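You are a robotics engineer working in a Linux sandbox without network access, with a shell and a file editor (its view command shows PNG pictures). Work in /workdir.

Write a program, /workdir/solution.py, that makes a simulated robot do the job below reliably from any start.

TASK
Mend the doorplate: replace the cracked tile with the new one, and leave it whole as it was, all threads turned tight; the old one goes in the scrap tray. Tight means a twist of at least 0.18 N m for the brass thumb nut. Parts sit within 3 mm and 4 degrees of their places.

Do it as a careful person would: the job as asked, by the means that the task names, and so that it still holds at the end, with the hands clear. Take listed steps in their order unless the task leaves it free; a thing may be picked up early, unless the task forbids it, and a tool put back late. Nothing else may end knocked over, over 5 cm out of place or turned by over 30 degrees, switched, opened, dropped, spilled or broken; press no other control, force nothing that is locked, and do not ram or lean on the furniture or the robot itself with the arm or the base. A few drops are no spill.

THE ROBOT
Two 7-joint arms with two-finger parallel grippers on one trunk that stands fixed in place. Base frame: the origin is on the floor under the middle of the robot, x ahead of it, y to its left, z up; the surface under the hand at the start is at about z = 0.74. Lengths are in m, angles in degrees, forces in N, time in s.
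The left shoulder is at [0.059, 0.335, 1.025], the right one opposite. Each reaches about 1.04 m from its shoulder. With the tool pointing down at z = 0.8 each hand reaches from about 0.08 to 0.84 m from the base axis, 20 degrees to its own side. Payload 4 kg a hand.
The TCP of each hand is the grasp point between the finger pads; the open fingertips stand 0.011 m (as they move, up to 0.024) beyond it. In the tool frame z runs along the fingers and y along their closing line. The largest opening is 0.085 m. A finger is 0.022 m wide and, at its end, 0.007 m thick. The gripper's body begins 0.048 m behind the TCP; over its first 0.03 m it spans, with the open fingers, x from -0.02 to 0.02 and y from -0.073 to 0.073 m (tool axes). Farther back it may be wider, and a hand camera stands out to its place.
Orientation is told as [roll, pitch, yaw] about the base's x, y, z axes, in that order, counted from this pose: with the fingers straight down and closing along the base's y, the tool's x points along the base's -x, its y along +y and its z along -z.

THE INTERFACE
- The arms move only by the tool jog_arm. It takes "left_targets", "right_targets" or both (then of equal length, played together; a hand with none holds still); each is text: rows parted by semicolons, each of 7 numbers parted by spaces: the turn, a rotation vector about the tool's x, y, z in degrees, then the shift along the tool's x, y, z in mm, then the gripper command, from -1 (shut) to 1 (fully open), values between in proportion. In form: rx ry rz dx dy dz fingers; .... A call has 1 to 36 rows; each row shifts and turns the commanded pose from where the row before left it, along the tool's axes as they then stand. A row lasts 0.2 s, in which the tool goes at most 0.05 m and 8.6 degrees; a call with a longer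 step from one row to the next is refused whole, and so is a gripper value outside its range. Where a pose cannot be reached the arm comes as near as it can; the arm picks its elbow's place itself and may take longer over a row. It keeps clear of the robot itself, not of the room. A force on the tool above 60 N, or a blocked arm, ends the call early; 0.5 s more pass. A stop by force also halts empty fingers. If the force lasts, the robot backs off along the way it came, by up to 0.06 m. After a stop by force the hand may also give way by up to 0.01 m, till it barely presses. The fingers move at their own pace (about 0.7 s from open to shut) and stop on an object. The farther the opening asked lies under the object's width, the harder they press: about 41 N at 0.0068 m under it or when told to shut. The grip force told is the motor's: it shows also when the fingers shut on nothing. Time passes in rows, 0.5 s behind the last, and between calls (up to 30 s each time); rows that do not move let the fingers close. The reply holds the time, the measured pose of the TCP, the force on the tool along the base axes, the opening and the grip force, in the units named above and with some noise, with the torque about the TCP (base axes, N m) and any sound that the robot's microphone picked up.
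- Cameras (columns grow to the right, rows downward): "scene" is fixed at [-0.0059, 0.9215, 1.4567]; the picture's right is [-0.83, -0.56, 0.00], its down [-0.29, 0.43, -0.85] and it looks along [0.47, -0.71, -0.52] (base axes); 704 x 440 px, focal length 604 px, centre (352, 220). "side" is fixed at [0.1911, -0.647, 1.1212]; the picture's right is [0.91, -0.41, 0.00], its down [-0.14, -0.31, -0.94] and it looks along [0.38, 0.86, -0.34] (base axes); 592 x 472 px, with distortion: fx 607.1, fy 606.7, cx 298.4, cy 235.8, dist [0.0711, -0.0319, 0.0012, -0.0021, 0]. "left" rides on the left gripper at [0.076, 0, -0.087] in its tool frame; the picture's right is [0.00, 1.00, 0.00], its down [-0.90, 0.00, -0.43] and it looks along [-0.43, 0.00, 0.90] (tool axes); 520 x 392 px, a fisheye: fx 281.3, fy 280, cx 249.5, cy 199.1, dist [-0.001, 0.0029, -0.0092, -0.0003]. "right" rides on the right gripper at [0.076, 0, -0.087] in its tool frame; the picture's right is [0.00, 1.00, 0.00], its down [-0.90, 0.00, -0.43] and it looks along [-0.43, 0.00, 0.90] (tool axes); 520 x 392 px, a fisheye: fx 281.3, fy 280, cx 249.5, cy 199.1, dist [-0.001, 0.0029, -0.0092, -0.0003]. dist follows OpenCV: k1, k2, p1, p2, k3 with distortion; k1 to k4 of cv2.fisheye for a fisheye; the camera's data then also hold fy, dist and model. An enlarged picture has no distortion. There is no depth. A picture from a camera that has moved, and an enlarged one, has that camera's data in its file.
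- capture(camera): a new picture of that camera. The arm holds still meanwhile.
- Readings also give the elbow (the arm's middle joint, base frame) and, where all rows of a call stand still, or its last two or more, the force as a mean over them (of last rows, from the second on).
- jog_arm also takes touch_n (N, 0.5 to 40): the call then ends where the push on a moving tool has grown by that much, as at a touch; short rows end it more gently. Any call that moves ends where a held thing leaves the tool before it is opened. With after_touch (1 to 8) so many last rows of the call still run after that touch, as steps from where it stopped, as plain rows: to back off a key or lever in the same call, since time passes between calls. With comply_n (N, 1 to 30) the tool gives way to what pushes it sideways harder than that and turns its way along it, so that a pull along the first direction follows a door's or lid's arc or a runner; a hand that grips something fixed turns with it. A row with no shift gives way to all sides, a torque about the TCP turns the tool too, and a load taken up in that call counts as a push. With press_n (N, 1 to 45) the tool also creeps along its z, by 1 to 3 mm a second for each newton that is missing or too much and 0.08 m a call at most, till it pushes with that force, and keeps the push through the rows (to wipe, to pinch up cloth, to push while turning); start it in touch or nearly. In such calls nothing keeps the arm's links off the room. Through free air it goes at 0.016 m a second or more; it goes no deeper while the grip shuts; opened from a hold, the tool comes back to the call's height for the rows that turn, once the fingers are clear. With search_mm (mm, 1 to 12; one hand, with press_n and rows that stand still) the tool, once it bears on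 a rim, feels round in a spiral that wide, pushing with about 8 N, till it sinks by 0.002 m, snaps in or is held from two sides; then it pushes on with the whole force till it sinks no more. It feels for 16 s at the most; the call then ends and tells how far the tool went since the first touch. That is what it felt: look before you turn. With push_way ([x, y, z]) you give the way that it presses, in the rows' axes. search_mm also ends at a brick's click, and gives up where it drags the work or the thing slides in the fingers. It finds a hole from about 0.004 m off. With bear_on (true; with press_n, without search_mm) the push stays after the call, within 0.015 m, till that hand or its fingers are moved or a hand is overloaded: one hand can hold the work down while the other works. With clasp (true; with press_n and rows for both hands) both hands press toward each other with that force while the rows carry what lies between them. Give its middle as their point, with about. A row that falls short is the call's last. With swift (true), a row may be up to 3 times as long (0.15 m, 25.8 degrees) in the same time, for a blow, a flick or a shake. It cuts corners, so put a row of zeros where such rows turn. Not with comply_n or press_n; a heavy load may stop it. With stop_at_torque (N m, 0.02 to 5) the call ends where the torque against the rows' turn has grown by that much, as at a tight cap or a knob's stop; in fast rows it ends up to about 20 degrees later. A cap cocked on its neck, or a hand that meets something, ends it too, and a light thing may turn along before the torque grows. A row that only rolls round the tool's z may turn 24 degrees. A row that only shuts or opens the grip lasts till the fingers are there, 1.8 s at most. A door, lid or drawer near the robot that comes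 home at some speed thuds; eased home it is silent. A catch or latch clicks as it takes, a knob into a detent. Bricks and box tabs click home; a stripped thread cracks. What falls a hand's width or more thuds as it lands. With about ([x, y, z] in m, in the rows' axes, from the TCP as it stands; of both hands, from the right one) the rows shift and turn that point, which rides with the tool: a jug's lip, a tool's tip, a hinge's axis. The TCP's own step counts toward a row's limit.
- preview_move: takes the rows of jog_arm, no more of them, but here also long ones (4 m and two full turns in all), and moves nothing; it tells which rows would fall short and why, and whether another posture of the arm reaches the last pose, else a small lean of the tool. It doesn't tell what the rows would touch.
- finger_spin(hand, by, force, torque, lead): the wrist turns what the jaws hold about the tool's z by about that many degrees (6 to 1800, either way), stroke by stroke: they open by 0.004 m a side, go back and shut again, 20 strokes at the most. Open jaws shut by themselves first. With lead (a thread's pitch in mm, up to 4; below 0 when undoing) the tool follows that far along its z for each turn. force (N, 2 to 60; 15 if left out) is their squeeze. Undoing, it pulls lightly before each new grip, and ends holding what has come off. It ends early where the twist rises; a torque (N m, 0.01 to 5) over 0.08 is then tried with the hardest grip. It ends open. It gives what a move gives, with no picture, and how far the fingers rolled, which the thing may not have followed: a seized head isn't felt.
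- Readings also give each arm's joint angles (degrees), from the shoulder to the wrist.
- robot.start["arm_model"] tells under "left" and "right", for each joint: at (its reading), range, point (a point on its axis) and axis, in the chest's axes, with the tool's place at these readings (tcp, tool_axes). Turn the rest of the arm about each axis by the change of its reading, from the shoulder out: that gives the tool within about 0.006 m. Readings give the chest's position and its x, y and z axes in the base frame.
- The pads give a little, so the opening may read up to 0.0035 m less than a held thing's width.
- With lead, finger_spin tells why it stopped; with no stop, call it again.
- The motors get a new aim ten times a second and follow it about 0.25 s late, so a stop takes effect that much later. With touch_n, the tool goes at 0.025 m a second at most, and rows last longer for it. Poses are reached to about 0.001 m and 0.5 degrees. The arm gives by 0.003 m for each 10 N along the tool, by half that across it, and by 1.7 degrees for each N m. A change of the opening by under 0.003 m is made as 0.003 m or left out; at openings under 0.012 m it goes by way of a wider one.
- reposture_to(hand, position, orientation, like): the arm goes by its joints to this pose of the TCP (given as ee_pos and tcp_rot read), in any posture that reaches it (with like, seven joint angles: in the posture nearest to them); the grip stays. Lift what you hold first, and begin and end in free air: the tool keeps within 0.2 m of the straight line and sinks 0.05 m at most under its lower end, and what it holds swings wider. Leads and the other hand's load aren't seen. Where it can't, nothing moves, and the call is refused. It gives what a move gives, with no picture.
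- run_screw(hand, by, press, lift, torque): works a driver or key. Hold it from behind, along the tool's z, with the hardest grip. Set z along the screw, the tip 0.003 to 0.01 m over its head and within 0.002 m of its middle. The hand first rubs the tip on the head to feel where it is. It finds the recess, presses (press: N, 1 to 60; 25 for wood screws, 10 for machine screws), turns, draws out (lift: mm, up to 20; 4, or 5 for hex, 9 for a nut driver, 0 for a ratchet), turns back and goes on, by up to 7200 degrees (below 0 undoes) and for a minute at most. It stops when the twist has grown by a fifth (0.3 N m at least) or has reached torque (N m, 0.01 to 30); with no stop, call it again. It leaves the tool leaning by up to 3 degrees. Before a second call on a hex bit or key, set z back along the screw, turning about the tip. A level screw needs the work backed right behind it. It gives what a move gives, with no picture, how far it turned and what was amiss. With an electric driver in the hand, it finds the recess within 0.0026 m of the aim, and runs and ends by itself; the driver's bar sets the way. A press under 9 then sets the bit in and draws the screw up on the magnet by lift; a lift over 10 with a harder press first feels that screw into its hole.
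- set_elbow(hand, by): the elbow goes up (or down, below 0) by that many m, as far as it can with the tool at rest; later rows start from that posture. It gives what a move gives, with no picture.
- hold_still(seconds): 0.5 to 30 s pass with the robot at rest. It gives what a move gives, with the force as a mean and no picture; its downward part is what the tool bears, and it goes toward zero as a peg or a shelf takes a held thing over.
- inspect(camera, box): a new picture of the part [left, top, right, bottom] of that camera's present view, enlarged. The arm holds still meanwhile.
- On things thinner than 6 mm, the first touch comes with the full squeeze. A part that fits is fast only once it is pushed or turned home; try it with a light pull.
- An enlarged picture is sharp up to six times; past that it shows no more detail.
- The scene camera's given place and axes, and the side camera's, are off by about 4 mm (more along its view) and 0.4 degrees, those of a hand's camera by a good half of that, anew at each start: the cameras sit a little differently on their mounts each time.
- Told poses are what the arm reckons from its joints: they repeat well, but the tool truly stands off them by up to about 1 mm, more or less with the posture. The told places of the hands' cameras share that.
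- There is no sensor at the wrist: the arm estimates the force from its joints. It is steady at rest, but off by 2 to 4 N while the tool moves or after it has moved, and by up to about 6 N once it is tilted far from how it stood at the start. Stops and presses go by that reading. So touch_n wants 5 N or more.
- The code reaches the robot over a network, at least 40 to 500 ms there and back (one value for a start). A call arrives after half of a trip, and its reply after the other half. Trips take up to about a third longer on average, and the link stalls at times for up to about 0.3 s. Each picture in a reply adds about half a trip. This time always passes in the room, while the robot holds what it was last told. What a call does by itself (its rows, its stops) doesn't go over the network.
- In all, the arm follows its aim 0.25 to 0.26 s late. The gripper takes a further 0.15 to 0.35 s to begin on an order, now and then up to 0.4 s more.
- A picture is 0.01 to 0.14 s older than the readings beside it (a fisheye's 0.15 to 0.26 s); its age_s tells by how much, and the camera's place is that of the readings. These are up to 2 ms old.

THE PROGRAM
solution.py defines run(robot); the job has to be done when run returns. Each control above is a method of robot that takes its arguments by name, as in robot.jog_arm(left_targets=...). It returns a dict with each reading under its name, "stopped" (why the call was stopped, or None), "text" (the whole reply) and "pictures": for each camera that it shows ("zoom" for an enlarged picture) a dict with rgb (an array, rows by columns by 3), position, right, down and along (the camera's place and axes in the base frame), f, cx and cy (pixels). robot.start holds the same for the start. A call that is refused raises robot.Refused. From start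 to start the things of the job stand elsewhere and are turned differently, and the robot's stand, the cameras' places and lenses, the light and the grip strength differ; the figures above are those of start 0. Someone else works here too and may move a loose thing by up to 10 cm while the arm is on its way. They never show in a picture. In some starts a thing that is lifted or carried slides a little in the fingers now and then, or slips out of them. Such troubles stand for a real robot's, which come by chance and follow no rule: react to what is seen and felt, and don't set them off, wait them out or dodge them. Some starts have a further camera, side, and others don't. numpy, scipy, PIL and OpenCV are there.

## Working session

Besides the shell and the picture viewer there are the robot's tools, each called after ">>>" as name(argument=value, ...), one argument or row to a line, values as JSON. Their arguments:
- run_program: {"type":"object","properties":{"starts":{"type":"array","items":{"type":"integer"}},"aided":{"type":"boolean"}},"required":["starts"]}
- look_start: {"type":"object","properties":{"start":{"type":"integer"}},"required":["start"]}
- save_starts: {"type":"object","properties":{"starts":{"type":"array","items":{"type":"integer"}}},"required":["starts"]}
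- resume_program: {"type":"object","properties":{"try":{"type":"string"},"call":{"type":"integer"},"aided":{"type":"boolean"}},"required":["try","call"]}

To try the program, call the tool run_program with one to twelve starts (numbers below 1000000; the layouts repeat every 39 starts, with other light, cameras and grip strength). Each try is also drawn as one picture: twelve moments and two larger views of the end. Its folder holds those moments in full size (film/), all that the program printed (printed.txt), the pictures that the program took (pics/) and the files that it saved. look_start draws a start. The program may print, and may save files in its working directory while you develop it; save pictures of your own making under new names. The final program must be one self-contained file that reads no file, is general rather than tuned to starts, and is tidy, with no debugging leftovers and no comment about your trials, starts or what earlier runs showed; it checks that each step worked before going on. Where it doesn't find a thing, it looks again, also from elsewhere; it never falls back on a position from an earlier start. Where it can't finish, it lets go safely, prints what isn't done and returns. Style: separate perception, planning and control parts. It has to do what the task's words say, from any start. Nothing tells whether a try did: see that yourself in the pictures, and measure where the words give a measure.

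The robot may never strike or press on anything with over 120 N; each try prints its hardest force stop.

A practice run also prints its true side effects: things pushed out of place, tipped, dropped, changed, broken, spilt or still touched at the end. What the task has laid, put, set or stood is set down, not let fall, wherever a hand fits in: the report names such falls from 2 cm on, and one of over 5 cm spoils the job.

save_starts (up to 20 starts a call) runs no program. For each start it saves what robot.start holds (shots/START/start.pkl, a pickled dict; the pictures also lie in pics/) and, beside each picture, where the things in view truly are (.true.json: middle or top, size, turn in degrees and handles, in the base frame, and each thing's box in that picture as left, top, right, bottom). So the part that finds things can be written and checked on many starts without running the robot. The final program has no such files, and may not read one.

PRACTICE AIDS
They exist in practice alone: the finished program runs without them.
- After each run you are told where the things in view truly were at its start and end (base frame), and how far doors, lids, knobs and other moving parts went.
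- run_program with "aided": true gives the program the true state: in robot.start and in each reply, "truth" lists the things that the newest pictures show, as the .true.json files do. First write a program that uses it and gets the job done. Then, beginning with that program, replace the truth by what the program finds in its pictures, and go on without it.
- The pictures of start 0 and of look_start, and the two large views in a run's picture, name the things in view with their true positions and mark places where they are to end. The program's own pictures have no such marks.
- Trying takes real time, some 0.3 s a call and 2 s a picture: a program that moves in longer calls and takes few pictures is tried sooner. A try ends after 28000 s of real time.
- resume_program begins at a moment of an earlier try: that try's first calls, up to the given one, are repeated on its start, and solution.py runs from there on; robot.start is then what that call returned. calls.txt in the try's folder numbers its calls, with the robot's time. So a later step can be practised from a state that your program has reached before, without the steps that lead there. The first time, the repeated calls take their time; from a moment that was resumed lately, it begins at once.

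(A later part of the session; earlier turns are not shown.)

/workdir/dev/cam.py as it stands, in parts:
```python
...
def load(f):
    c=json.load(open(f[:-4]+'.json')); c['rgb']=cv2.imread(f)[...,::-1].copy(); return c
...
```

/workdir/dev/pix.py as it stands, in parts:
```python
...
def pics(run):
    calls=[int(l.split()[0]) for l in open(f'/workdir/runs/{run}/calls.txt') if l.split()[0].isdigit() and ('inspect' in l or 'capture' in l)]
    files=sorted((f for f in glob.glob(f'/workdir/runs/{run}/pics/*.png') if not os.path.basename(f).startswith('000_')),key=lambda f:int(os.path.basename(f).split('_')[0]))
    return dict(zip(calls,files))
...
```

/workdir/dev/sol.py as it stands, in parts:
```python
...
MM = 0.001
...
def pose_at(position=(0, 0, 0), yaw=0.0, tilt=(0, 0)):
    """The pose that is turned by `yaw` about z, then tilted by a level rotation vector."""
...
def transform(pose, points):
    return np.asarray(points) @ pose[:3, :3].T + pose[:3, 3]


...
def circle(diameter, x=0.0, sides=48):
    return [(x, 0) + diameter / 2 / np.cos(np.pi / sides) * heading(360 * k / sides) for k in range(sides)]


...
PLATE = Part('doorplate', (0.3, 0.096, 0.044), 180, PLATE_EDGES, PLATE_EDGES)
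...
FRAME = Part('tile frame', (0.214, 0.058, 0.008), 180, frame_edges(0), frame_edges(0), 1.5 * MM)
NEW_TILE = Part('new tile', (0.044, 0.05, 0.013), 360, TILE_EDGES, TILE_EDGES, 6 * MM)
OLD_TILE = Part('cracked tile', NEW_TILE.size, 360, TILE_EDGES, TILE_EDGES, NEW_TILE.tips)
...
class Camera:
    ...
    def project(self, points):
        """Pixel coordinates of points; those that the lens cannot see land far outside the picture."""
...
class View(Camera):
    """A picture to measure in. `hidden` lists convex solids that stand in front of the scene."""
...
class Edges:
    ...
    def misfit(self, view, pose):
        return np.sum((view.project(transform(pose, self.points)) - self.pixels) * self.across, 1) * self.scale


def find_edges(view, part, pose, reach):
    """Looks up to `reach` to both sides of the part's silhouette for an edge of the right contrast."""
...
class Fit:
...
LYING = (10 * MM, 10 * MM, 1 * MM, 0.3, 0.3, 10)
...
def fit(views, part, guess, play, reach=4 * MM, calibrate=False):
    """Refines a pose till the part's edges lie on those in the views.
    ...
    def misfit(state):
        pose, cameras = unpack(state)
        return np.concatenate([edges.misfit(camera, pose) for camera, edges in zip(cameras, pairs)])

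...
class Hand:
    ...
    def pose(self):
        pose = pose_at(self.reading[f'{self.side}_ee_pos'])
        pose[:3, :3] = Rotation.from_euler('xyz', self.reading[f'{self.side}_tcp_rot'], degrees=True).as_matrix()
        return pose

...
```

View /workdir/pics/m1.png

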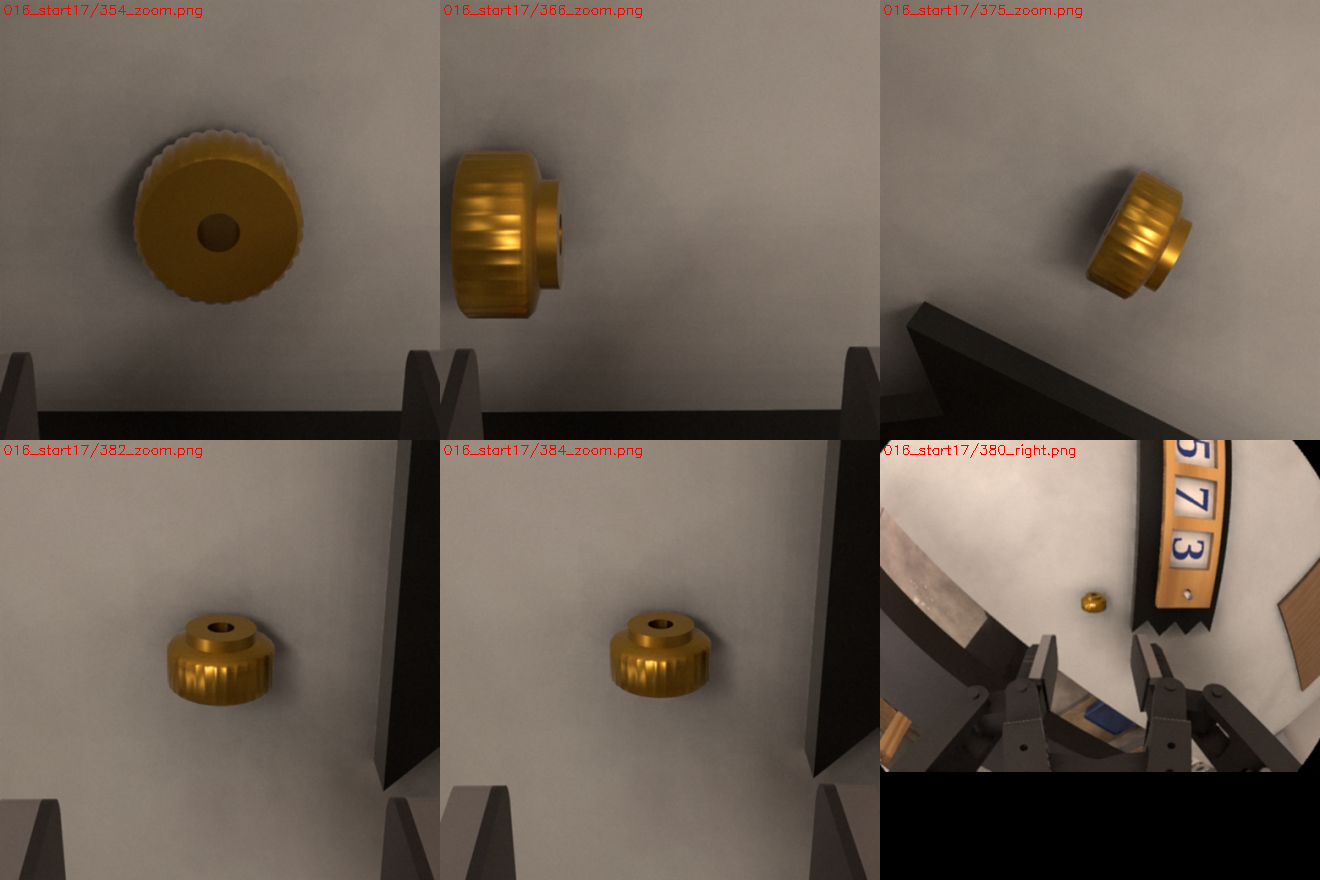

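```bash
cd /workdir && for s in 3 30; do echo "#### $s"; grep -v "  turn \|fit digit" runs/016_start$s/log.txt | awk '!(/fit / && seen[$1 $4 $5]++)' | cut -c1-150; done
```

```text
#### 3
   0.0 c0 == finding the things None
   1.2 c2       match doorplate r0.55 0.62[382.5 -72.5] 0.40[385. -20.] 0.36[ 380.  -122.5]
   3.6 c4       fit doorplate 0.60/1.00 [383.  -71.6 741.3] y87.1 t[0.1 0. ] d[0.5 0.9 1.3]
   5.4 c6       match scrap tray r0.55 0.54[537.5 202.5] 0.32[ 452.5 -467.5] 0.30[550.  147.5]
   7.1 c8       fit scrap tray 0.53/0.91 [537.1 201.8 740.1] y105.4 t[ 0. -0.] d[-0.4 -0.7  0.1]
   7.1 c8     MEASURE FAILED scrap tray
   8.8 c10       fit scrap tray 0.00/1.00 [ 452.7 -465.7  740. ] y83.0 t[ 0. -0.] d[ 0.2  1.8 -0. ]
   8.8 c10     MEASURE FAILED scrap tray
  10.4 c12       fit scrap tray 0.02/1.00 [551.9 148.5 740.1] y105.4 t[ 0. -0.] d[1.9 1.  0.1]
  10.4 c12     MEASURE FAILED scrap tray
  10.4 c13       match scrap tray r0.55 0.78[527.5 197.5] 0.29[662.5  97.5] 0.26[510. 250.]
  12.9 c16       match new tile r0.55 0.77[ 518.6 -261.4] 0.39[372.9 -14.3] 0.37[384.3 -70. ]
  15.5 c18       fit new tile 1.00/1.00 [ 519.1 -263.6  748. ] y-25.4 t[-13.7   2.5] d[ 0.5 -2.1  0. ]
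  15.5 c18 == measuring the doorplate [383.  -71.6 740. ] y87.1 t[-0.  0.]
  34.5 c29       fit doorplate 0.79/0.89 [382.  -73.7 741. ] y87.0 t[-0.  0.] d[-0.9 -2.1  1. ] mount [-0.9 -1.4 -0.3] y-0.0 t[-0.2 -0. ]
  46.2 c32   feel right short 9.4 xy[-0.  -0.3] F[0.1 0.3 1.1] w75.3 touch
  47.4 c33   level 739.4
  47.4 c33       fit doorplate 0.79/0.89 [382.  -73.7 739.4] y87.0 t[-0.  0.] d[ 0. -0.  0.] mount [-1.  -2.   1.1] y0.0 t[-0.2 -0. ]
  47.4 c33 == taking off the left nut [382.  -73.7 739.4] y-93.0 t[-0.  0.]
  55.3 c36       fit doorplate 0.80/0.99 [382.  -73.6 739.1] y-92.9 t[0.1 0. ] d[ 0.   0.1 -0.3]
  60.6 c38   feel right short 0.3 xy[-0.1 -0.3] F[ 0.5 -1.5  1.4] w40.5 
  68.5 c43       fit doorplate 0.57/0.45 [382.  -73.9 739.5] y-93.0 t[ 0.1 -0. ] d[-0.1 -0.3  0.1]
  68.5 c43       match doorplate r0.08 0.29[382.  -71.1] 0.27[384.5 -21.1]
  68.5 c43       fit doorplate 0.56/0.44 [382.  -73.4 739.5] y-92.9 t[-0. -0.] d[-0.1 -2.3  0.1]
  68.5 c43       fit doorplate 0.28/0.46 [384.6 -21.7 739.6] y-92.9 t[ 0.1 -0. ] d[ 0.1 -0.6  0.1]
 167.4 c68   shut thumb nut w25.7 f40 [386.6  16.6 808.8] y147.1 t[ 0.3 -0.1]
 170.2 c71       fit doorplate 0.76/0.81 [383.  -74.2 739.7] y-92.3 t[0.1 0.1] d[ 1.  -0.6  0.2]
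 174.0 c74       fit thumb nut 0.95/0.83 [481.   16.7 794.1] y147.1 t[0.8 0.2] d[ 0.6 -0.3  0.6]
 174.0 c74   hold [ -0.7  -0.1 -29.5] y-0.0 t[-0.3 -0.5]
 180.1 c76   feel right short 7.0 xy[-0.4  0.6] F[0.8 0.  0.6] w25.7 touch
 184.4 c79   parked [481.   16.3 739.4] y147.1 t[-0.  0.]
 185.7 c81       fit thumb nut 1.00/1.00 [479.8  17.2 740.4] y147.1 t[-0.   0.1] d[-1.2  0.8  1. ]
 185.7 c81 == taking off the right nut [382.  -73.6 739.4] y-92.9 t[0. 0.]
 191.4 c84       fit doorplate 0.65/0.54 [383.6 -73.6 739.6] y-92.2 t[0.1 0. ] d[1.5 0.  0.2]
 191.4 c84       fit doorplate 0.32/0.56 [383.4 -78.8 739.6] y-92.2 t[0.1 0. ] d[-1.1 -0.2  0.1]
 196.5 c86   feel right short 0.4 xy[ 0.5 -0.3] F[ 1.5 -1.1 -0.7] w39.7 
 204.2 c91       fit doorplate 0.60/0.23 [383.3 -74.2 739.5] y-92.3 t[0. 0.] d[-0.2 -0.6  0. ]
 204.2 c91       match doorplate r0.08 0.13[386.1 -76.1] 0.11[ 383.6 -141.1]
 204.2 c91       fit doorplate 0.09/0.41 [ 380.7 -140.6  739.4] y-92.3 t[ 0. -0.] d[-2.9  0.5 -0. ]
 305.5 c116   shut thumb nut w25.7 f40 [ 380.2 -164.7  809. ] y147.6 t[-0.1  0.1]
 308.3 c119       fit doorplate 0.65/0.51 [380.1 -72.8 739.7] y-90.1 t[-0.2 -0.6] d[-3.4  0.8  0.2]
 308.3 c119       fit doorplate 0.30/0.52 [379.7 -76.7 737.7] y-89.8 t[ 1.  -1.2] d[-1.4 -0.7 -1.7]
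 311.4 c122       fit thumb nut 0.87/0.86 [ 474.5 -130.9  793.4] y147.6 t[0.2 0.4] d[-1.1  0.7  0.3]
 311.4 c122   hold [  1.3   0.  -29.8] y-0.0 t[-0.1 -0.4]
 317.4 c124   feel right short 6.7 xy[ 0.1 -0.8] F[0.  0.3 0.5] w25.7 touch
 320.9 c127   parked [ 475.  -130.7  739.4] y147.6 t[-0.  0.]
 322.1 c129       fit thumb nut 0.99/1.00 [ 475.1 -131.6  739.9] y147.6 t[-0.1  0.2] d[ 0.1 -0.9  0.5]
 322.1 c129 == taking off the frame [383.6 -73.6 739.4] y-92.2 t[0. 0.]
 327.6 c132       fit doorplate 0.57/0.76 [379.9 -73.2 739.8] y-90.2 t[-0.1  0. ] d[-3.7  0.4  0.4]
 327.6 c132       fit doorplate 0.80/0.76 [379.2 -73.2 739.7] y-90.1 t[-0.1  0.2] d[0.6 0.3 0.3]
 330.8 c135       fit tile frame 0.72/1.00 [379.5 -72.9 764.8] y-90.2 t[-0.1 -0. ] d[0.3 0.3 0.4]
 336.1 c137   feel right short 0.1 xy[ 0.  -0.1] F[ 0.8 -1.2  1.1] w74.5 
 338.1 c138   shut tile frame w58.1 f40 [379.6 -72.8 786.3] y-90.0 t[-0.2 -0. ]
 342.9 c142       fit tile frame 0.75/0.75 [555.9 -70.9 792.6] y-90.1 t[-0.1 -0.1] d[ 0.2 -0.7 -1.4]
 342.9 c142   hold [  0.7   0.2 -22.3] y-0.1 t[0.1 0. ]
 349.3 c144   feel right short 5.7 xy[-0.1  0.6] F[1.5 0.1 1.5] w58.1 touch
 353.3 c147   parked [556.  -70.7 739.4] y-90.0 t[0. 0.]
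 354.5 c149       fit tile frame 0.70/1.00 [555.5 -70.3 739. ] y-90.1 t[-0.1 -0.1] d[-0.5  0.4 -0.5]
 354.5 c149 == putting the cracked tile in the scrap tray [379.2 -73.2 739.4] y-90.1 t[0. 0.]
 358.1 c152       fit doorplate 0.87/0.80 [379.3 -73.5 739.6] y-90.0 t[-0.1 -0. ] d[ 0.1 -0.2  0.2]
 384.5 c167       fit doorplate 0.82/0.87 [379.6 -73.5 738.7] y-90.0 t[0. 0.] d[ 0.2 -0.1 -0.7] mount [-1.3  2.1 -5.8] y0.1 t[-0.2  0.1]
 391.1 c170       fit cracked tile 0.61/1.00 [379.6 -72.9 751.7] y-90.2 t[0.8 0. ] d[0.2 0.5 0.2]
 396.4 c172   feel left short -0.2 xy[-0.8 -0.6] F[-0.4  0.7  1.9] w66.4 
 398.4 c173   shut cracked tile w50.0 f40 [378.8 -73.8 779.3] y89.5 t[-0.2  0. ]
 404.1 c177       fit scrap tray 0.15/0.63 [531.  194.2 739.5] y105.4 t[ 0. -0.] d[ 1.8 -2.2  0.1]
 406.7 c180       fit cracked tile 0.66/0.87 [535.5 195.9 791.9] y-90.4 t[1.  0.1] d[-0.   1.1 -0.9]
 406.7 c180   hold [  1.1   0.  -28. ] y-179.9 t[ 0.1 -1.2]
 412.9 c182   feel left short 6.1 xy[ 0.3 -0.9] F[-2.  -1.4  1.5] w50.0 touch
 417.7 c187       fit cracked tile 0.74/1.00 [535.7 195.1 743.1] y-90.5 t[0.6 0.2] d[-0.2 -0.5 -0.3]
 417.7 c187 == fitting the new tile [379.6 -73.5 739.4] y-90.0 t[0. 0.]
 430.4 c196       fit new tile 1.00/1.00 [ 517.9 -265.5  746.8] y-25.3 t[-13.9   2.4] d[-1.1 -1.9 -1.3]
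 435.5 c198   feel right short -0.3 xy[-0.5 -0.1] F[ 0.6  0.6 -0.5] w65.9 
 437.4 c199   shut new tile w50.0 f40 [ 518.6 -259.   773.1] y154.7 t[-13.6   2.6]
 443.5 c203       fit new tile 0.69/0.86 [378.8 -74.4 794.5] y-89.5 t[-0.3  1.1] d[ 0.  -0.8 -0. ]
 443.5 c203   hold [ -0.8  -0.  -27.1] y-179.9 t[0.6 0.2]
 443.5 c203       fit doorplate 1.00/0.34 [379.2 -72.8 739.5] y-90.0 t[0.1 0. ] d[-0.4  0.7  0. ]
 448.8 c208   settle [-0.3  0.1] [-0.4 -0. ] [-0.5 -0.1] [-0.6  0.2] [ 0.8 -0. ] yaw -0.04
 450.9 c209   feel right short 6.6 xy[ 0.  -0.4] F[-1.  -2.2  1.6] w50.0 touch
 455.7 c214       fit doorplate 0.97/0.70 [379.1 -72.9 739.7] y-90.0 t[0.1 0.1] d[-0.  -0.   0.3]
 457.3 c216       fit new tile 0.61/1.00 [378.8 -72.6 751.6] y-90.0 t[0.8 0.3] d[-0.4  0.2  0.2]
 457.3 c216 == fitting the frame [379.1 -72.9 739.4] y-90.0 t[0. 0.]
 465.1 c220       fit tile frame 0.70/1.00 [555.5 -70.6 739. ] y-90.1 t[-0.1 -0.1] d[ 0.  -0.3  0. ]
 470.2 c222   feel right short -0.0 xy[0.7 0.4] F[-0.2 -1.2 -0.1] w74.0 
 471.6 c223   shut tile frame w58.1 f29 [556.3 -70.2 760.7] y-90.0 t[ 0.  -0.2]
 477.1 c227       fit tile frame 0.82/0.73 [379.6 -72.9 793.1] y-90.1 t[-0.2 -0.2] d[ 0.2  0.1 -0.1]
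 477.1 c227   hold [ -0.1   0.2 -21.1] y-0.1 t[-0.  -0.2]
 477.1 c227       fit doorplate 0.00/0.30 [379.3 -72.9 739.6] y-90.0 t[-0. -0.] d[0.2 0.  0.2]
 478.7 c229       fit doorplate 0.00/0.31 [379.3 -72.9 739.6] y-90.0 t[-0. -0.] d[0.2 0.  0.2]
 478.7 c229     MEASURE FAILED doorplate
 482.9 c232       match doorplate r0.20 0.50[379.1 -72.9] 0.24[441.6  79.6] 0.22[ 389.1 -252.9]
 484.6 c234       fit doorplate 0.86/0.69 [379.4 -73.1 739.4] y90.0 t[ 0. -0.] d[ 0.2 -0.2 -0. ]
 491.4 c239   settle [-0.3 -0.2] [0.2 0.3] [0.1 0.2] [0.3 0.3] [ 0.2 -0. ] yaw 0.28
 494.9 c240   feel right short 6.4 xy[-0.2 -0.3] F[-0.3  0.2  1. ] w58.1 touch
 499.8 c245       fit doorplate 0.77/0.85 [379.5 -73.6 739.7] y-90.0 t[-0.  -0.1] d[ 0.1 -0.6  0.2]
 501.5 c247       fit tile frame 0.71/1.00 [379.3 -73.7 764.6] y-89.7 t[-0.1 -0. ] d[-0.2 -0.   0.2]
 501.5 c247 == doing up the left nut [379.5 -73.6 739.4] y-90.0 t[0. 0.]
 507.2 c250       fit thumb nut 1.00/1.00 [479.9  16.9 740.6] y147.1 t[0.  0.3] d[ 0.1 -0.3  0.1]
 512.5 c252   feel right short -0.3 xy[ 0.9 -0.2] F[ 0.9 -0.1 -0.1] w40.8 
 514.4 c253   shut thumb nut w25.7 f40 [480.8  16.8 770.4] y147.0 t[-0.  0.]
 522.1 c257       fit thumb nut 0.97/0.83 [379.9  -2.  793. ] y-90.1 t[1.1 0.2] d[-0.3  0.3 -0.4]
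 522.1 c257   hold [ -0.3  -0.3 -30.5] y-0.0 t[0. 1.]
 522.1 c257       fit doorplate 0.83/0.41 [378.9 -73.2 739.7] y-90.0 t[ 0. -0.] d[-0.6  0.5  0.3]
 522.1 c257       fit stud 0.82/1.00 [378.9  17.8 783.7] y-90.0 t[-0. -0.] d[-0. -0. -0.]
 527.2 c262   settle [0.2 0.1] [0.4 0. ] [0.3 0.2] [0.2 0.1] [-1.  -0.4] yaw -0.19
 529.0 c263   feel right short 6.2 xy[-0.5  0.2] F[ 0.2 -0.5  1.4] w25.7 touch
 648.9 c310       fit doorplate 0.77/0.49 [378.3 -73.8 739.8] y-90.6 t[0. 0.] d[-0.6 -0.7  0.3]
 650.6 c312       fit thumb nut 1.00/1.00 [379.2  17.5 773.1] y-90.6 t[0. 0.] d[-0.   0.3  0.7]
 650.6 c312 == doing up the right nut [378.3 -73.8 739.4] y-90.6 t[0. 0.]
 656.9 c315       fit thumb nut 0.99/1.00 [ 474.9 -131.5  740.4] y147.6 t[-0.1  0.3] d[-0.2  0.1  0.5]
 661.9 c317   feel right short -1.0 xy[ 0.1 -0.3] F[ 1.1 -1.2  2.1] w41.3 
 663.9 c318   shut thumb nut w25.7 f40 [ 475.1 -131.8  769.5] y147.5 t[0.5 0.2]
 671.7 c322       fit thumb nut 0.97/0.83 [ 377.1 -184.6  793.7] y-90.6 t[1.2 0.2] d[-0.3  0.3  0.8]
 671.7 c322   hold [ -0.3  -0.3 -29.3] y-0.0 t[0.2 0.9]
 671.7 c322       fit doorplate 0.00/0.32 [378.6 -73.8 739.7] y-90.6 t[-0.  0.] d[ 0.3 -0.   0.2]
 673.3 c324       fit doorplate 0.60/0.43 [378.6 -73.7 739.6] y-90.6 t[-0.   0.1] d[0.3 0.2 0.2]
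 678.4 c329   settle [ 0.1 -0.8] [ 0.1 -0.7] [0.1 0.4] [ 0.  -0.9] [0.2 0.3] yaw -0.12
 680.3 c330   feel right short 6.8 xy[0.1 0. ] F[-1.  -0.1  0.8] w25.7 touch
 794.7 c374       fit doorplate 0.72/0.97 [379.4 -73.2 739.3] y-91.7 t[0.2 0. ] d[ 0.8  0.4 -0.1]
 794.7 c374       fit doorplate 0.68/0.97 [379.5 -72.7 739.3] y-91.8 t[0.1 0. ] d[-1.7  0.9 -0.2]
 796.4 c376       fit thumb nut 0.91/1.00 [ 376.6 -163.6  773. ] y-91.7 t[-0.6  0.4] d[-0.1  0.6  0.6]
 796.4 c376 == leaving the doorplate where it lay [379.4 -73.2 739.4] y-91.7 t[0. 0.]
 800.0 c379       fit doorplate 0.73/0.92 [379.3 -73.2 739.6] y-91.8 t[-0. -0.] d[-0.1  0.1  0.2]
 805.2 c381   feel right short -0.8 xy[0.2 0.5] F[0.4 0.7 1.3] w75.3 
 807.3 c382   shut tile frame w58.1 f40 [379.6 -72.7 785.1] y-91.7 t[0.1 0.4]
 812.9 c388       fit doorplate 0.69/0.86 [381.9 -73.5 739.4] y-93.0 t[-0.1  0.1] d[-0.1  0.2 -0. ]
 812.9 c388   SLID to [381.9 -73.5 739.4] y-93.0 t[0. 0.]
 818.8 c392 end
#### 30
   0.0 c0 == finding the things None
   1.1 c2       match doorplate r0.55 0.59[ 687.5 -155. ] 0.37[ 725.  -192.5] 0.36[ 652.5 -120. ]
   3.3 c4       fit doorplate 0.77/0.97 [ 692.1 -154.7  736.9] y134.7 t[-0.2  0.3] d[ 4.6  0.3 -3.1]
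   4.8 c6       match scrap tray r0.55 0.60[590.  192.5] 0.30[632.5 232.5] 0.22[ 640. -475.]
   6.4 c8       fit scrap tray 0.43/1.00 [592.7 192.9 740. ] y132.7 t[-0. -0.] d[2.7 0.4 0. ]
   6.4 c8     MEASURE FAILED scrap tray
   7.8 c10       fit scrap tray 0.00/1.00 [632.1 233.  740. ] y42.7 t[-0. -0.] d[-0.4  0.5 -0. ]
   7.8 c10     MEASURE FAILED scrap tray
   7.8 c11       match scrap tray r0.55 0.59[595.  207.5] 0.23[630. 165.] 0.21[1005.  -177.5]
   9.9 c14       match new tile r0.55 0.34[ 655.7 -114.3] 0.33[ 724.3 -190. ] 0.30[ 688.6 -154.3]
  12.6 c16       fit new tile 0.18/1.00 [ 653.4 -114.5  746.9] y152.3 t[1.1 9.7] d[-2.3 -0.2 -1.1]
  12.6 c16     MEASURE FAILED new tile
  14.1 c18       fit new tile 0.37/1.00 [ 744.5 -185.8  725.2] y-47.0 t[-3.8  1.7] d[ 20.2   4.2 -22.8]
  14.1 c18     MEASURE FAILED new tile
  14.1 c19       match new tile r0.55 0.51[ 920.  -162.9] 0.34[662.9 -98.6] 0.33[ 728.6 -185.7]
  14.1 c20 == measuring the doorplate [ 692.1 -154.7  740. ] y134.7 t[-0.  0.]
  34.2 c31       fit doorplate 0.79/0.89 [ 693. -151.  739.] y134.8 t[0.1 0. ] d[ 0.9  3.7 -1. ] mount [ 1.8 -0.2 -1.2] y0.0 t[-0.4  0.1]
  43.3 c34   feel right short 9.7 xy[ 1.2 -0. ] F[-1.7 -0.1  1.4] w75.2 touch
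  44.4 c35   level 739.7
  44.4 c35       fit doorplate 0.79/0.89 [ 693.  -151.   739.7] y134.8 t[0. 0.] d[-0. -0. -0.] mount [ 1.8  0.3 -1.8] y0.0 t[-0.3  0.1]
  44.4 c35 == taking off the left nut [ 693.  -151.   739.7] y-45.2 t[-0.  0.]
  47.1 c38       fit doorplate 0.66/0.85 [ 692.3 -150.6  739.6] y-45.2 t[0.1 0. ] d[-0.7  0.4 -0.1]
  52.1 c40   feel right short -0.3 xy[-1.3  0.1] F[-2.5 -0.4  1.8] w75.2 
  53.9 c41   shut tile frame w58.0 f33 [ 691.4 -150.3  785.8] y134.8 t[-0.1 -0.2]
  60.0 c47       fit doorplate 0.69/0.76 [ 665.7 -163.9  739.9] y-45.1 t[0.1 0.1] d[-0.3 -0.9  0.2]
  60.0 c47   SLID to [ 665.7 -163.9  739.7] y-45.1 t[0. 0.]
  64.6 c50       fit doorplate 0.78/0.95 [ 665.5 -164.4  739.6] y-45.0 t[0.1 0.1] d[-0.2 -0.5 -0.1]
  69.5 c52   feel right short 0.0 xy[-0.7  0.5] F[-1.6 -0.5  0.9] w40.0 
  76.8 c57       fit doorplate 0.76/0.71 [ 665.6 -164.6  739.4] y-45.1 t[ 0.1 -0. ] d[ 0.  -0.2 -0.3]
  76.8 c57       match doorplate r0.08 0.48[ 665.5 -164.4] 0.35[ 628.  -129.4]
  76.8 c57       fit doorplate 0.45/0.74 [ 631.1 -130.   739.4] y-45.1 t[ 0.1 -0.1] d[ 3.1 -0.6 -0.4]
 176.9 c82   shut thumb nut w25.6 f32 [ 601.  -100.   808.9] y134.9 t[0.1 0.2]
 179.5 c85       fit doorplate 0.62/0.45 [ 665.7 -163.8  739.5] y-44.4 t[0.1 0. ] d[ 0.1  0.6 -0.2]
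 179.5 c85       fit doorplate 0.61/0.45 [ 665.7 -163.8  739.5] y-44.4 t[0.1 0. ] d[ 0.1 -1.9 -0.2]
 182.3 c88       fit thumb nut 1.00/0.85 [664.3 -34.2 794.2] y134.9 t[0.2 0.2] d[-0.5  0.   0.3]
 182.3 c88   hold [  0.4   0.4 -29.8] y0.0 t[ 0.1 -0.2]
 188.3 c90   feel right short 6.5 xy[-0.1  0. ] F[-1.7  1.3  0.8] w25.6 touch
 191.7 c93   parked [666.  -34.  739.7] y134.9 t[-0.  0.]
 192.9 c95       fit thumb nut 1.00/1.00 [665.9 -34.2 740.6] y134.9 t[-0.1  0.1] d[-0.1 -0.2  0.9]
 192.9 c95 == taking off the right nut [ 665.5 -164.4  739.7] y-45.0 t[0. 0.]
 198.0 c98       fit doorplate 0.80/0.98 [ 666.2 -162.9  739.9] y-44.5 t[-0.2  0. ] d[0.7 1.6 0.2]
 203.0 c100   feel right short -0.3 xy[-1.2 -0.1] F[-1.3  0.7  0.7] w39.6 
 210.6 c105       fit doorplate 0.73/0.76 [ 666.1 -163.2  739.5] y-44.4 t[ 0.1 -0. ] d[-0.1 -0.4 -0.3]
 210.6 c105       match doorplate r0.08 0.51[ 663.7 -160.4] 0.33[ 698.7 -195.4]
 210.6 c105       fit doorplate 0.36/0.76 [ 663.7 -160.8  739.3] y-44.4 t[ 0.2 -0. ] d[ 0.  -0.4 -0.4]
 210.6 c105       fit doorplate 0.27/0.81 [ 698.8 -195.1  739.3] y-44.4 t[ 0.1 -0.1] d[ 0.   0.3 -0.5]
 316.8 c130   shut thumb nut w24.0 f29 [ 730.6 -226.4  809.9] y105.5 t[-0.  0.]
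 319.4 c133       fit doorplate 0.63/0.28 [ 664.9 -163.6  740.1] y-44.0 t[-0.   0.4] d[-1.4 -0.7  0.4]
 324.3 c138       fit thumb nut 0.90/0.78 [ 738.1 -343.6  794.2] y105.5 t[0.2 0.2] d[ 0.2 -0.9  0. ]
 324.3 c138   hold [ -0.9   0.  -30.1] y0.0 t[ 0.  -0.2]
 330.3 c140   feel right short 7.1 xy[-0.  -0.2] F[-0.8  0.4  1.9] w24.0 touch
 335.5 c145   parked [ 738.  -343.   739.7] y105.5 t[-0.  0.]
 336.6 c147       fit thumb nut 1.00/1.00 [ 737.5 -343.1  740.5] y105.5 t[-0.   0.1] d[-0.5 -0.1  0.8]
 336.6 c147 == taking off the frame [ 666.2 -162.9  739.7] y-44.5 t[0. 0.]
 339.7 c150       fit doorplate 0.72/0.69 [ 664.2 -164.   739.7] y-44.1 t[-0.   0.2] d[-2.  -1.1 -0. ]
 342.5 c153       fit tile frame 0.65/1.00 [ 664.1 -163.7  765.3] y-44.1 t[-0.1  0.2] d[-0.1  0.2  0.5]
 347.3 c155   feel right short 0.1 xy[-0.3 -0.1] F[-0.1 -1.   0.1] w74.4 
 349.3 c156   shut tile frame w58.0 f32 [ 663.8 -163.8  786.3] y136.0 t[-0.   0.1]
 354.6 c160       fit tile frame 0.68/0.65 [539.7  20.3 793.3] y15.5 t[0.3 0.1] d[ 0. -0. -1.]
 354.6 c160   hold [ -0.   0. -22.] y179.8 t[ 0.1 -0. ]
 360.6 c162   feel right short 5.7 xy[0.3 0.4] F[-1.9 -0.5  0.5] w58.0 touch
 364.0 c165   parked [540.   20.  739.7] y16.0 t[-0.  0.]
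 365.1 c167       fit tile frame 0.73/1.00 [540.1  20.3 739.9] y16.1 t[-0.1 -0.2] d[0.1 0.3 0.2]
 365.1 c167 == putting the cracked tile in the scrap tray [ 664.2 -164.   739.7] y-44.1 t[0. 0.]
 371.6 c172       fit doorplate 0.97/0.69 [ 664.3 -164.2  739.7] y-44.1 t[0.1 0.1] d[ 0.1 -0.2 -0. ]
 371.6 c172     grasp left skew 0 [ 5.2 -0.  25.7] y180.0 t[ -0. -15.]
 371.6 c172     grasp left skew 0 [ 5.2 -0.  25.7] y180.0 t[ -0. -15.]
 394.9 c185       fit doorplate 0.88/0.73 [ 664.3 -164.4  740. ] y-44.0 t[-0.1  0.1] d[-0.1 -0.1  0.3] mount [ 2.4 -0.6  2.3] y0.0 t[0.1 0.1]
 400.3 c188       fit cracked tile 0.73/1.00 [ 663.5 -162.7  749.1] y-43.9 t[3.8 3.3] d[-0.8  1.6 -2.6]
 405.7 c190   feel left short 0.9 xy[0.8 0.3] F[0.5 0.5 2.8] w66.4 
 407.5 c191   shut cracked tile w50.0 f32 [ 669.3 -168.8  779.1] y135.8 t[-6.8 -7.7]
 422.0 c202       fit cracked tile 0.72/0.87 [417.9 129.9 793.3] y-30.1 t[-2.2 -3.6] d[ 0.7 -1.1 -0.8]
 422.0 c202   hold [ 10.7   0.6 -24.5] y179.3 t[ -0.3 -10.8]
 427.7 c204   feel left short 7.6 xy[ 0.1 -0.6] F[0.  0.  2.7] w50.0 touch
 431.1 c207   parked [417.  131.  739.7] y-29.8 t[-0.  0.]
 433.9 c210       fit cracked tile 0.77/1.00 [417.2 130.8 740.7] y-29.6 t[0.3 0.5] d[ 0.2 -0.2  0.9]
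 439.1 c212   feel left short 0.4 xy[0.5 0.3] F[ 0.8 -0.3  1.8] w66.8 
 441.1 c213   shut cracked tile w50.0 f32 [417.7 131.1 768.3] y150.7 t[-0.2 -0.1]
 448.4 c219       fit scrap tray 0.76/0.60 [594.2 200.7 739.7] y132.8 t[-0. -0.] d[-1.  -3.2 -0. ]
 450.7 c222       fit cracked tile 0.68/0.86 [593.9 200.  792.7] y-29.5 t[0.3 0.8] d[-0.6 -0.5 -0.5]
 450.7 c222   hold [  0.3   0.7 -27.6] y179.8 t[ 0. -1.]
 456.8 c224   feel left short 7.3 xy[ 0.8 -0.7] F[0.1 0.2 1.8] w50.0 touch
 461.5 c229       fit cracked tile 0.82/1.00 [594.5 199.9 744.5] y-29.0 t[0.3 0.6] d[ 0.3 -0.8  0.8]
 461.5 c229 == fitting the new tile [ 664.3 -164.4  739.7] y-44.0 t[0. 0.]
 461.5 c229     grasp right skew 0 [-0.  -0.6 27.2] y90.0 t[-25.   0.]
 461.5 c229     grasp right skew 0 [-0.  -0.6 27.2] y90.0 t[-25.   0.]
 472.6 c236       fit new tile 0.00/1.00 [ 920.4 -172.3  750.2] y104.1 t[-11.2 -11.5] d[-2.1 -1.5 -4.1]
 472.6 c236     grasp right skew 0 [-0.  -0.6 27.2] y90.0 t[-25.   0.]
 472.6 c236     grasp right skew 0 [-0.  -0.6 27.2] y90.0 t[-25.   0.]
 475.2 c239       fit new tile 1.00/1.00 [ 918.3 -164.2  748. ] y104.0 t[-11.4 -11.4] d[-0.2  0.1 -0.2]
 481.9 c243   feel right short 0.7 xy[-0.2 -1.6] F[-3.1 -0.8  1. ] w60.0 
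 483.9 c244   shut new tile w44.0 f32 [ 913.1 -159.9  775. ] y-163.2 t[ -4.4 -35.6]
 493.1 c250       fit new tile 0.83/0.87 [423.1 125.3 792.2] y137.8 t[-0.5  1.5] d[ 0.   0.1 -1.9]
 493.1 c250   hold [ 12.8  -0.1 -26.1] y-90.3 t[ -0.9 -26.5]
 501.0 c254   feel right short 5.3 xy[ 0.8 -0.1] F[-0.6  0.4  0.3] w44.0 touch
 504.5 c257   parked [423.  125.  739.7] y138.2 t[-0.  0.]
 508.8 c260       fit new tile 1.00/1.00 [424.6 125.4 740. ] y138.4 t[-0.  -0.3] d[1.6 0.3 0.2]
 513.8 c262   feel right short -0.1 xy[-0.1 -0.1] F[-1.9  0.   0.6] w66.0 
 515.6 c263   shut new tile w50.0 f33 [424.5 125.2 767.1] y-42.0 t[ 0.2 -0.2]
 526.6 c269       fit new tile 0.57/0.86 [ 664.4 -164.4  793.7] y-44.2 t[0.5 0.3] d[ 0.1 -0.5  0.3]
 526.6 c269   hold [ -0.4   0.3 -26.8] y-179.9 t[ 0.1 -0.5]
 526.6 c269       fit doorplate 1.00/0.34 [ 663.7 -164.2  739.8] y-44.3 t[-0.  0.] d[-0.6  0.2  0.1]
 533.2 c276   settle [0.7 0.7] [ 0.2 -0.5] [ 0.5 -0.4] [ 0.5 -0.1] [ 0.4 -0.3] [-0.8  0.3] yaw 0.11
 535.0 c277   feel right short 7.1 xy[-0.5  0.1] F[-1.9  1.2  0.8] w50.0 touch
 539.4 c282       fit doorplate 0.96/0.63 [ 663.6 -164.   739.4] y-44.3 t[0.1 0.1] d[-0.   0.2 -0.3]
 540.9 c284       fit new tile 0.71/1.00 [ 662.7 -163.6  751.7] y-44.6 t[0.4 0.5] d[-1.   0.4 -0. ]
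 540.9 c284 == fitting the frame [ 663.6 -164.   739.7] y-44.3 t[0. 0.]
 545.5 c288       fit tile frame 0.70/1.00 [540.4  20.3 739.9] y16.1 t[-0.1 -0.1] d[ 0.3 -0.  -0. ]
 552.4 c292   feel right short -0.8 xy[-0.2  0.5] F[-1.1  0.8  1.2] w74.0 
 554.4 c293   shut tile frame w58.0 f32 [540.2  20.5 760.5] y-164.4 t[0.3 0.1]
 560.5 c297       fit tile frame 0.63/0.70 [ 662.5 -164.7  793.3] y-44.4 t[0.  0.5] d[-0.2 -0.5  0.2]
 560.5 c297   hold [ -0.2   0.5 -20.8] y-179.7 t[ 0.2 -0.3]
 560.5 c297       fit doorplate 0.00/0.27 [ 663.6 -164.1  739.7] y-44.3 t[0. 0.] d[-0.1 -0.1 -0.1]
 562.0 c299       fit doorplate 0.00/0.28 [ 663.6 -164.   739.7] y-44.3 t[0. 0.] d[-0. -0. -0.]
 562.0 c299     MEASURE FAILED doorplate
 567.7 c304       match doorplate r0.20 0.39[ 663.6 -164. ] 0.20[ 798.6 -286.5] 0.17[ 663.6 -286.5]
 569.2 c306       fit doorplate 0.86/0.60 [ 663.8 -164.1  739.7] y135.7 t[-0.  0.] d[ 0.1 -0.1 -0.1]
 575.4 c311   settle [0.5 0.1] [ 0.4 -0.2] [-1.2  0.9] [ 0.2 -0.5] [ 0.3 -0.5] yaw -0.47
 578.9 c312   feel right short 5.9 xy[0.1 0.3] F[-2.3 -0.6  0. ] w58.0 touch
 583.6 c317       fit doorplate 0.64/0.76 [ 663.4 -163.6  739.7] y-44.4 t[0.  0.1] d[-0.3  0.5 -0. ]
 585.1 c319       fit tile frame 0.60/0.93 [ 663.9 -163.4  765.2] y-44.8 t[0.2 0. ] d[0.5 0.1 0.4]
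 585.1 c319 == doing up the left nut [ 663.4 -163.6  739.7] y-44.4 t[0. 0.]
 588.1 c322       fit thumb nut 1.00/1.00 [665.6 -34.  740.5] y134.9 t[-0.   0.1] d[-0.3  0.1 -0.1]
 593.2 c324   feel right short 0.4 xy[ 0.2 -0.2] F[-1.3  0.8  0.3] w40.8 
 595.0 c325   shut thumb nut w25.6 f32 [665.7 -34.3 770.9] y135.0 t[-0.   0.1]
 600.7 c329       fit thumb nut 1.00/0.82 [584.6 -86.  793.3] y135.9 t[0.1 0. ] d[-0.2 -0.2 -0.2]
 600.7 c329   hold [ -0.    0.2 -30.3] y0.0 t[ 0.  -0.2]
 600.7 c329       fit doorplate 0.00/0.33 [ 663.  -164.   739.8] y-44.4 t[0. 0.] d[-0.4 -0.4  0.1]
 602.1 c331       fit doorplate 0.44/0.43 [ 663.3 -164.3  739.7] y-44.4 t[0.1 0.1] d[-0.1 -0.7 -0. ]
 602.1 c331     MEASURE FAILED doorplate
 606.6 c334       match doorplate r0.20 0.61[ 665.9 -163.6] 0.39[ 700.9 -198.6] 0.32[ 738.4 -233.6]
 608.1 c336       fit doorplate 0.80/0.85 [ 663.9 -164.   740. ] y135.5 t[-0.2  0.2] d[-2.  -0.5  0.3]
 614.2 c341   settle [ 0.5 -0.4] [-0.  -0.3] [-0.  -0.3] [-0.1 -0.2] [ 0.2 -0.2] yaw 0.12
 616.1 c342   feel right short 6.7 xy[ 0.2 -0.3] F[0.1 0.4 1.9] w25.6 touch
 723.0 c378       fit doorplate 0.42/0.68 [ 663.9 -165.1  740.2] y-45.3 t[ 0. -0.] d[-0.  -1.   0.4]
 723.0 c378       fit doorplate 0.70/0.69 [ 665.  -163.9  740.1] y-45.8 t[-0.  0.] d[1.1 0.1 0.4]
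 724.4 c380       fit thumb nut 0.81/1.00 [601.4 -98.8 773.2] y-45.8 t[-0. -0.] d[-0.2 -0.2  0.4]
 724.4 c380 == doing up the right nut [ 665.  -163.9  739.7] y-45.8 t[0. 0.]
 730.4 c383       fit thumb nut 1.00/1.00 [ 737.6 -342.9  740.4] y105.5 t[-0.   0.2] d[ 0.1  0.2 -0.1]
 735.5 c385   feel right short 0.0 xy[0.5 0.3] F[-0.1  2.3  0.3] w41.6 
 737.0 c386   shut thumb nut w24.0 f30 [ 738.2 -342.6  770.5] y105.7 t[-0.   0.1]
 742.1 c390       fit thumb nut 1.00/0.78 [ 715.3 -215.1  794.2] y134.1 t[ 0.2 -0.1] d[ 0.7 -1.1  0.6]
 742.1 c390   hold [ -1.3   0.2 -29.5] y0.0 t[-0.1  0.1]
 742.1 c390       fit doorplate 0.44/0.42 [ 665.  -163.2  740. ] y-45.8 t[0. 0.] d[-0.1  0.7  0.2]
 743.5 c392       fit doorplate 0.63/0.31 [ 665.  -163.2  740. ] y-45.8 t[0.1 0. ] d[0.  0.7 0.3]
 748.3 c397   settle [0.3 0.6] [0.1 0.3] [-0.2  0.5] [ 0.5 -0.3] [ 0.2 -0.2] yaw -0.08
 750.3 c398   feel right short 7.3 xy[ 0.7 -0.1] F[-0.4  0.3  0.5] w24.0 touch
 862.2 c434       fit doorplate 0.65/0.90 [ 665.9 -162.3  740.3] y-45.8 t[-0.3 -0. ] d[0.8 0.9 0.5]
 862.2 c434       fit doorplate 0.57/0.90 [ 666.  -161.8  740.9] y-46.1 t[0.  0.2] d[ 1.  -1.1  1.2]
 863.7 c436       fit thumb nut 0.91/1.00 [ 728.9 -227.7  773.3] y-45.8 t[-0.  -0.1] d[-0.4 -0.2  0.6]
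 863.7 c436 == leaving the doorplate where it lay [ 665.9 -162.3  739.7] y-45.8 t[0. 0.]
 869.1 c439       fit doorplate 0.65/0.84 [ 664.4 -162.3  739.7] y-45.9 t[-0.   0.1] d[-1.5  0.   0. ]
 874.0 c441   feel right short -0.7 xy[-1.2  0.2] F[-2.4  0.3  0.4] w75.6 
 876.0 c442   shut tile frame w58.0 f32 [ 663.7 -161.7  785.8] y134.5 t[-0.  0.]
 881.9 c448       fit doorplate 0.63/0.76 [ 692.4 -152.3  739.6] y-45.4 t[-0.   0.1] d[-0.6 -1.3 -0.1]
 881.9 c448       fit doorplate 0.29/0.77 [ 691.4 -151.3  739.6] y-45.4 t[0.  0.1] d[ 0.8 -0.3 -0.1]
 881.9 c448   SLID to [ 692.4 -152.3  739.7] y-45.4 t[0. 0.]
 888.0 c452 end
```

```bash
cd /workdir && for s in 1 3 17 30; do echo "#### $s"; grep "  turn \|== doing" runs/016_start$s/log.txt | sed -n '/== doing/,$p' | awk '{ if ($3=="==") printf "\n== "; else { for(i=1;i<=NF;i++) if ($i ~ /^T/) { f=$(i-1); sub(/\]/,"",f); sub(/.*\[/,"",f); printf "%s:%s(%s) ", $4, substr($i,2), f } } }'; echo; grep "turn 30 " runs/016_start$s/log.txt | cut -c1-120; done
```

```text
#### 1

== -120:0.03(1.8) -330:-0.18() -330:-0.14(2.1) -330:0.15(1.2) -330:-0.08(1.6) -330:-0.03(0.8) -300:-0.03(0.9) -15:-0.09(9.5) -15:-0.05(9.3) -15:-0.13(8.2) -15:0.11(6.5) -6:0.11(8.3) -6:-0.04(8.1) -15:0.19(7.5) -6:0.04() -15:0.08(7.1) -15:-0.02(7.8) -15:0.33(7.7) -6:0.27(7.9) 
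== -120:0.07(2.5) -330:-0.02(1.1) -330:-0.18(0.5) -330:-0.10() -330:-0.06(0.2) -330:-0.05(2.5) -300:-0.08() -15:0.02(5.2) -15:0.00(5.6) -15:-0.09(6.1) -15:-0.12(6.5) -15:0.11(6.2) -6:0.14(5.5) -6:0.07(5.5) -6:0.11(5.4) -6:0.05(5.8) -15:0.19(3.6) -6:0.14(5.3) -6:0.19(2.6) -6:-0.15() -15:0.42(2.6) 
  75.8 c52   turn 30 yaw -297 w23.9 z801.8 F[-2.7 -1.6  8.8] T0.07 j7 -137
 207.1 c100   turn 30 yaw -296 w23.9 z802.5 F[-3.1 -0.1  6.9] T0.01 j7 -124
#### 3

== -210:0.05(1.3) -330:0.03(2.5) -330:0.02(2.6) -330:-0.06(4.1) -330:-0.13(2.5) -330:-0.11(-0.1) -210:-0.06(-0.3) -15:-0.08(9.4) -15:-0.05(9.4) -15:-0.07(10.9) -15:0.05(9.6) -15:-0.06(9.4) -15:-0.04(10.6) -15:-0.13(10.9) -15:-0.06(11.3) -15:0.05(9.1) -15:0.08() -6:0.10(8.7) -6:0.08(9.2) -6:0.11(7.5) -6:-0.03(8.1) -15:-0.03(7.9) -15:0.16(7.8) -6:0.25(9.1) -6:0.52(7.8) 
== -240:-0.07(2.3) -330:-0.15(2.7) -330:-0.02(-0.6) -330:0.02(1.7) -330:-0.21(0.4) -330:0.06(-0.3) -180:-0.11(1.5) -15:-0.02(12.3) -15:0.10(13.1) -6:-0.02(12.9) -15:-0.10(12.2) -15:-0.03(13.3) -15:0.00(13.2) -15:-0.01(11.3) -15:0.09(11.3) -15:0.02() -15:-0.10(11.1) -9:0.03(11.2) -15:-0.16(9.4) -15:0.05(10.8) -15:0.16(9.9) -6:0.44(10.6) 
  64.8 c40   turn 30 yaw -273 w24.0 z802.1 F[-1.8 -0.9  9.4] T-0.02 j7 -123
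 200.7 c88   turn 30 yaw -272 w24.0 z800.9 F[-1.5  0.8  9.7] T-0.10 j7 -98
#### 17

== -180:0.01(4.7) -330:0.07(5.3) -330:0.08(3.7) -330:-0.13(3.3) -330:0.05(4.1) -330:-0.04(3.8) -240:-0.03(4.4) -15:0.11(7.8) -15:0.19(7.3) -6:0.18(5.6) -6:0.10(6.6) -15:0.07(5.5) -15:-0.08(6.2) -15:0.13(6.5) -3:0.13(6.3) -15:0.34(6.7) -6:0.51(7.4) 
== 
  56.1 c42   turn 30 yaw -284 w26.0 z802.3 F[-0.9 -0.6  7.1] T0.15 j7 -134
 194.2 c92   turn 30 yaw -284 w26.0 z802.0 F[-1.8 -1.1 10.7] T0.04 j7 -122
#### 30

== -90:0.05(3.1) -330:0.04(4.1) -330:0.03(2.3) -330:0.07() -330:0.07(4.2) -330:-0.03(2.6) -330:0.02(2.5) -15:0.01(8.6) -15:0.02(7.1) -15:-0.02(7.7) -15:0.09(7.8) -15:0.06() -15:0.08(6.7) -15:0.14(6.8) -15:0.29(8.4) -6:0.43(8.5) 
== -120:0.06(0.8) -330:0.04(2.1) -330:-0.04() -330:0.03(3.2) -330:0.01(2.6) -330:0.02(3.5) -300:0.01(2.4) -15:-0.04(7.7) -15:-0.08(8.6) -15:0.13(7.3) -6:0.00() -15:-0.02(6.6) -15:0.13(5.8) -6:0.10(5.9) -15:0.28(6.3) -6:0.28(4.3) 
  73.4 c54   turn 30 yaw -285 w26.0 z802.9 F[-5.5 -0.5  8.8] T0.03 j7 -124
 207.1 c102   turn 30 yaw -314 w24.0 z802.6 F[-2.6  0.2  6.9] T0.07 j7 -134
```

```bash
cd /workdir && cat > dev/t10.py <<'EOF'
import sys; sys.path.insert(0,'/workdir/dev')
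from sol import *; from cam import load; from pix import pics
np.set_printoptions(precision=1,suppress=True)
def draw(v,part,pose,size=640):
    e=find_edges(v,part,pose,0.8*MM); m=np.abs(e.misfit(v,pose)); px=v.project(transform(pose,e.points))
    k=size/max(v.rgb.shape[:2]); im=cv2.resize(v.rgb[...,::-1].astype('u1'),None,fx=k,fy=k,interpolation=cv2.INTER_CUBIC)
    noise=np.hypot(part.slack,0.3*e.scale)
    for p,w,d in zip(px,e.weight,m):
        c=(0,0,255) if w==0 else (255,0,255) if d>3*noise else (0,255,255) if w<0.7 else (0,255,0)
        cv2.circle(im,(int((p[0]+.5)*k),int((p[1]+.5)*k)),2,c,-1)
    out=np.zeros((size,size,3),'u1'); out[:im.shape[0],:im.shape[1]]=im; return out
def mount(t,yaw=0,tilt=(0,0)): return pose_at(np.array(t)*MM,yaw,tilt)
if __name__=='__main__':
    M3=mount((-1,-2,1.1),0,(-0.2,0)); M30=mount((1.8,.3,-1.8),0,(-.3,.1))
    cases=[('016_start3',149,M3,FRAME,(555.5,-70.3,739.4),-90.1),('016_start30',319,M30,FRAME,(663.9,-163.4,765),-44.8),('016_start3',216,M3,NEW_TILE,(378.8,-72.6,751.6),-90),
      ('016_start3',170,mount((-1.3,2.1,-5.8),.1,(-.2,.1)),OLD_TILE,(379.6,-72.9,751.7),-90.2),('016_start30',269,M30,NEW_TILE,(664.4,-164.4,793.7),-44.2),('016_start30',434,M30,PLATE,(665.9,-162.3,740),-45.8)]
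    ims=[]
    for run,c,m,part,p,y in cases:
        v=View(load(pics(run)[c]),m); r=fit([v],part,pose_at(np.array(p)*MM,y),LYING); print(run,c,r.support,r.pose[:3,3]*1000); ims.append(draw(v,part,r.pose))
    cv2.imwrite('/workdir/pics/m1.png',np.vstack([np.hstack(ims[:3]),np.hstack(ims[3:])]))
EOF
python3 dev/t10.py
```

```text
016_start3 149 0.6966272319588673 [555.6 -70.4 739.1]
016_start30 319 0.6474985875249777 [ 663.9 -163.5  765. ]
016_start3 216 0.6128447932670924 [378.8 -72.6 751.8]
016_start3 170 0.6145782448621079 [379.6 -72.9 751.8]
016_start30 269 0.5525896120563213 [ 664.4 -164.4  793.4]
016_start30 434 0.6250967299516029 [ 665.9 -162.2  740.3]
```

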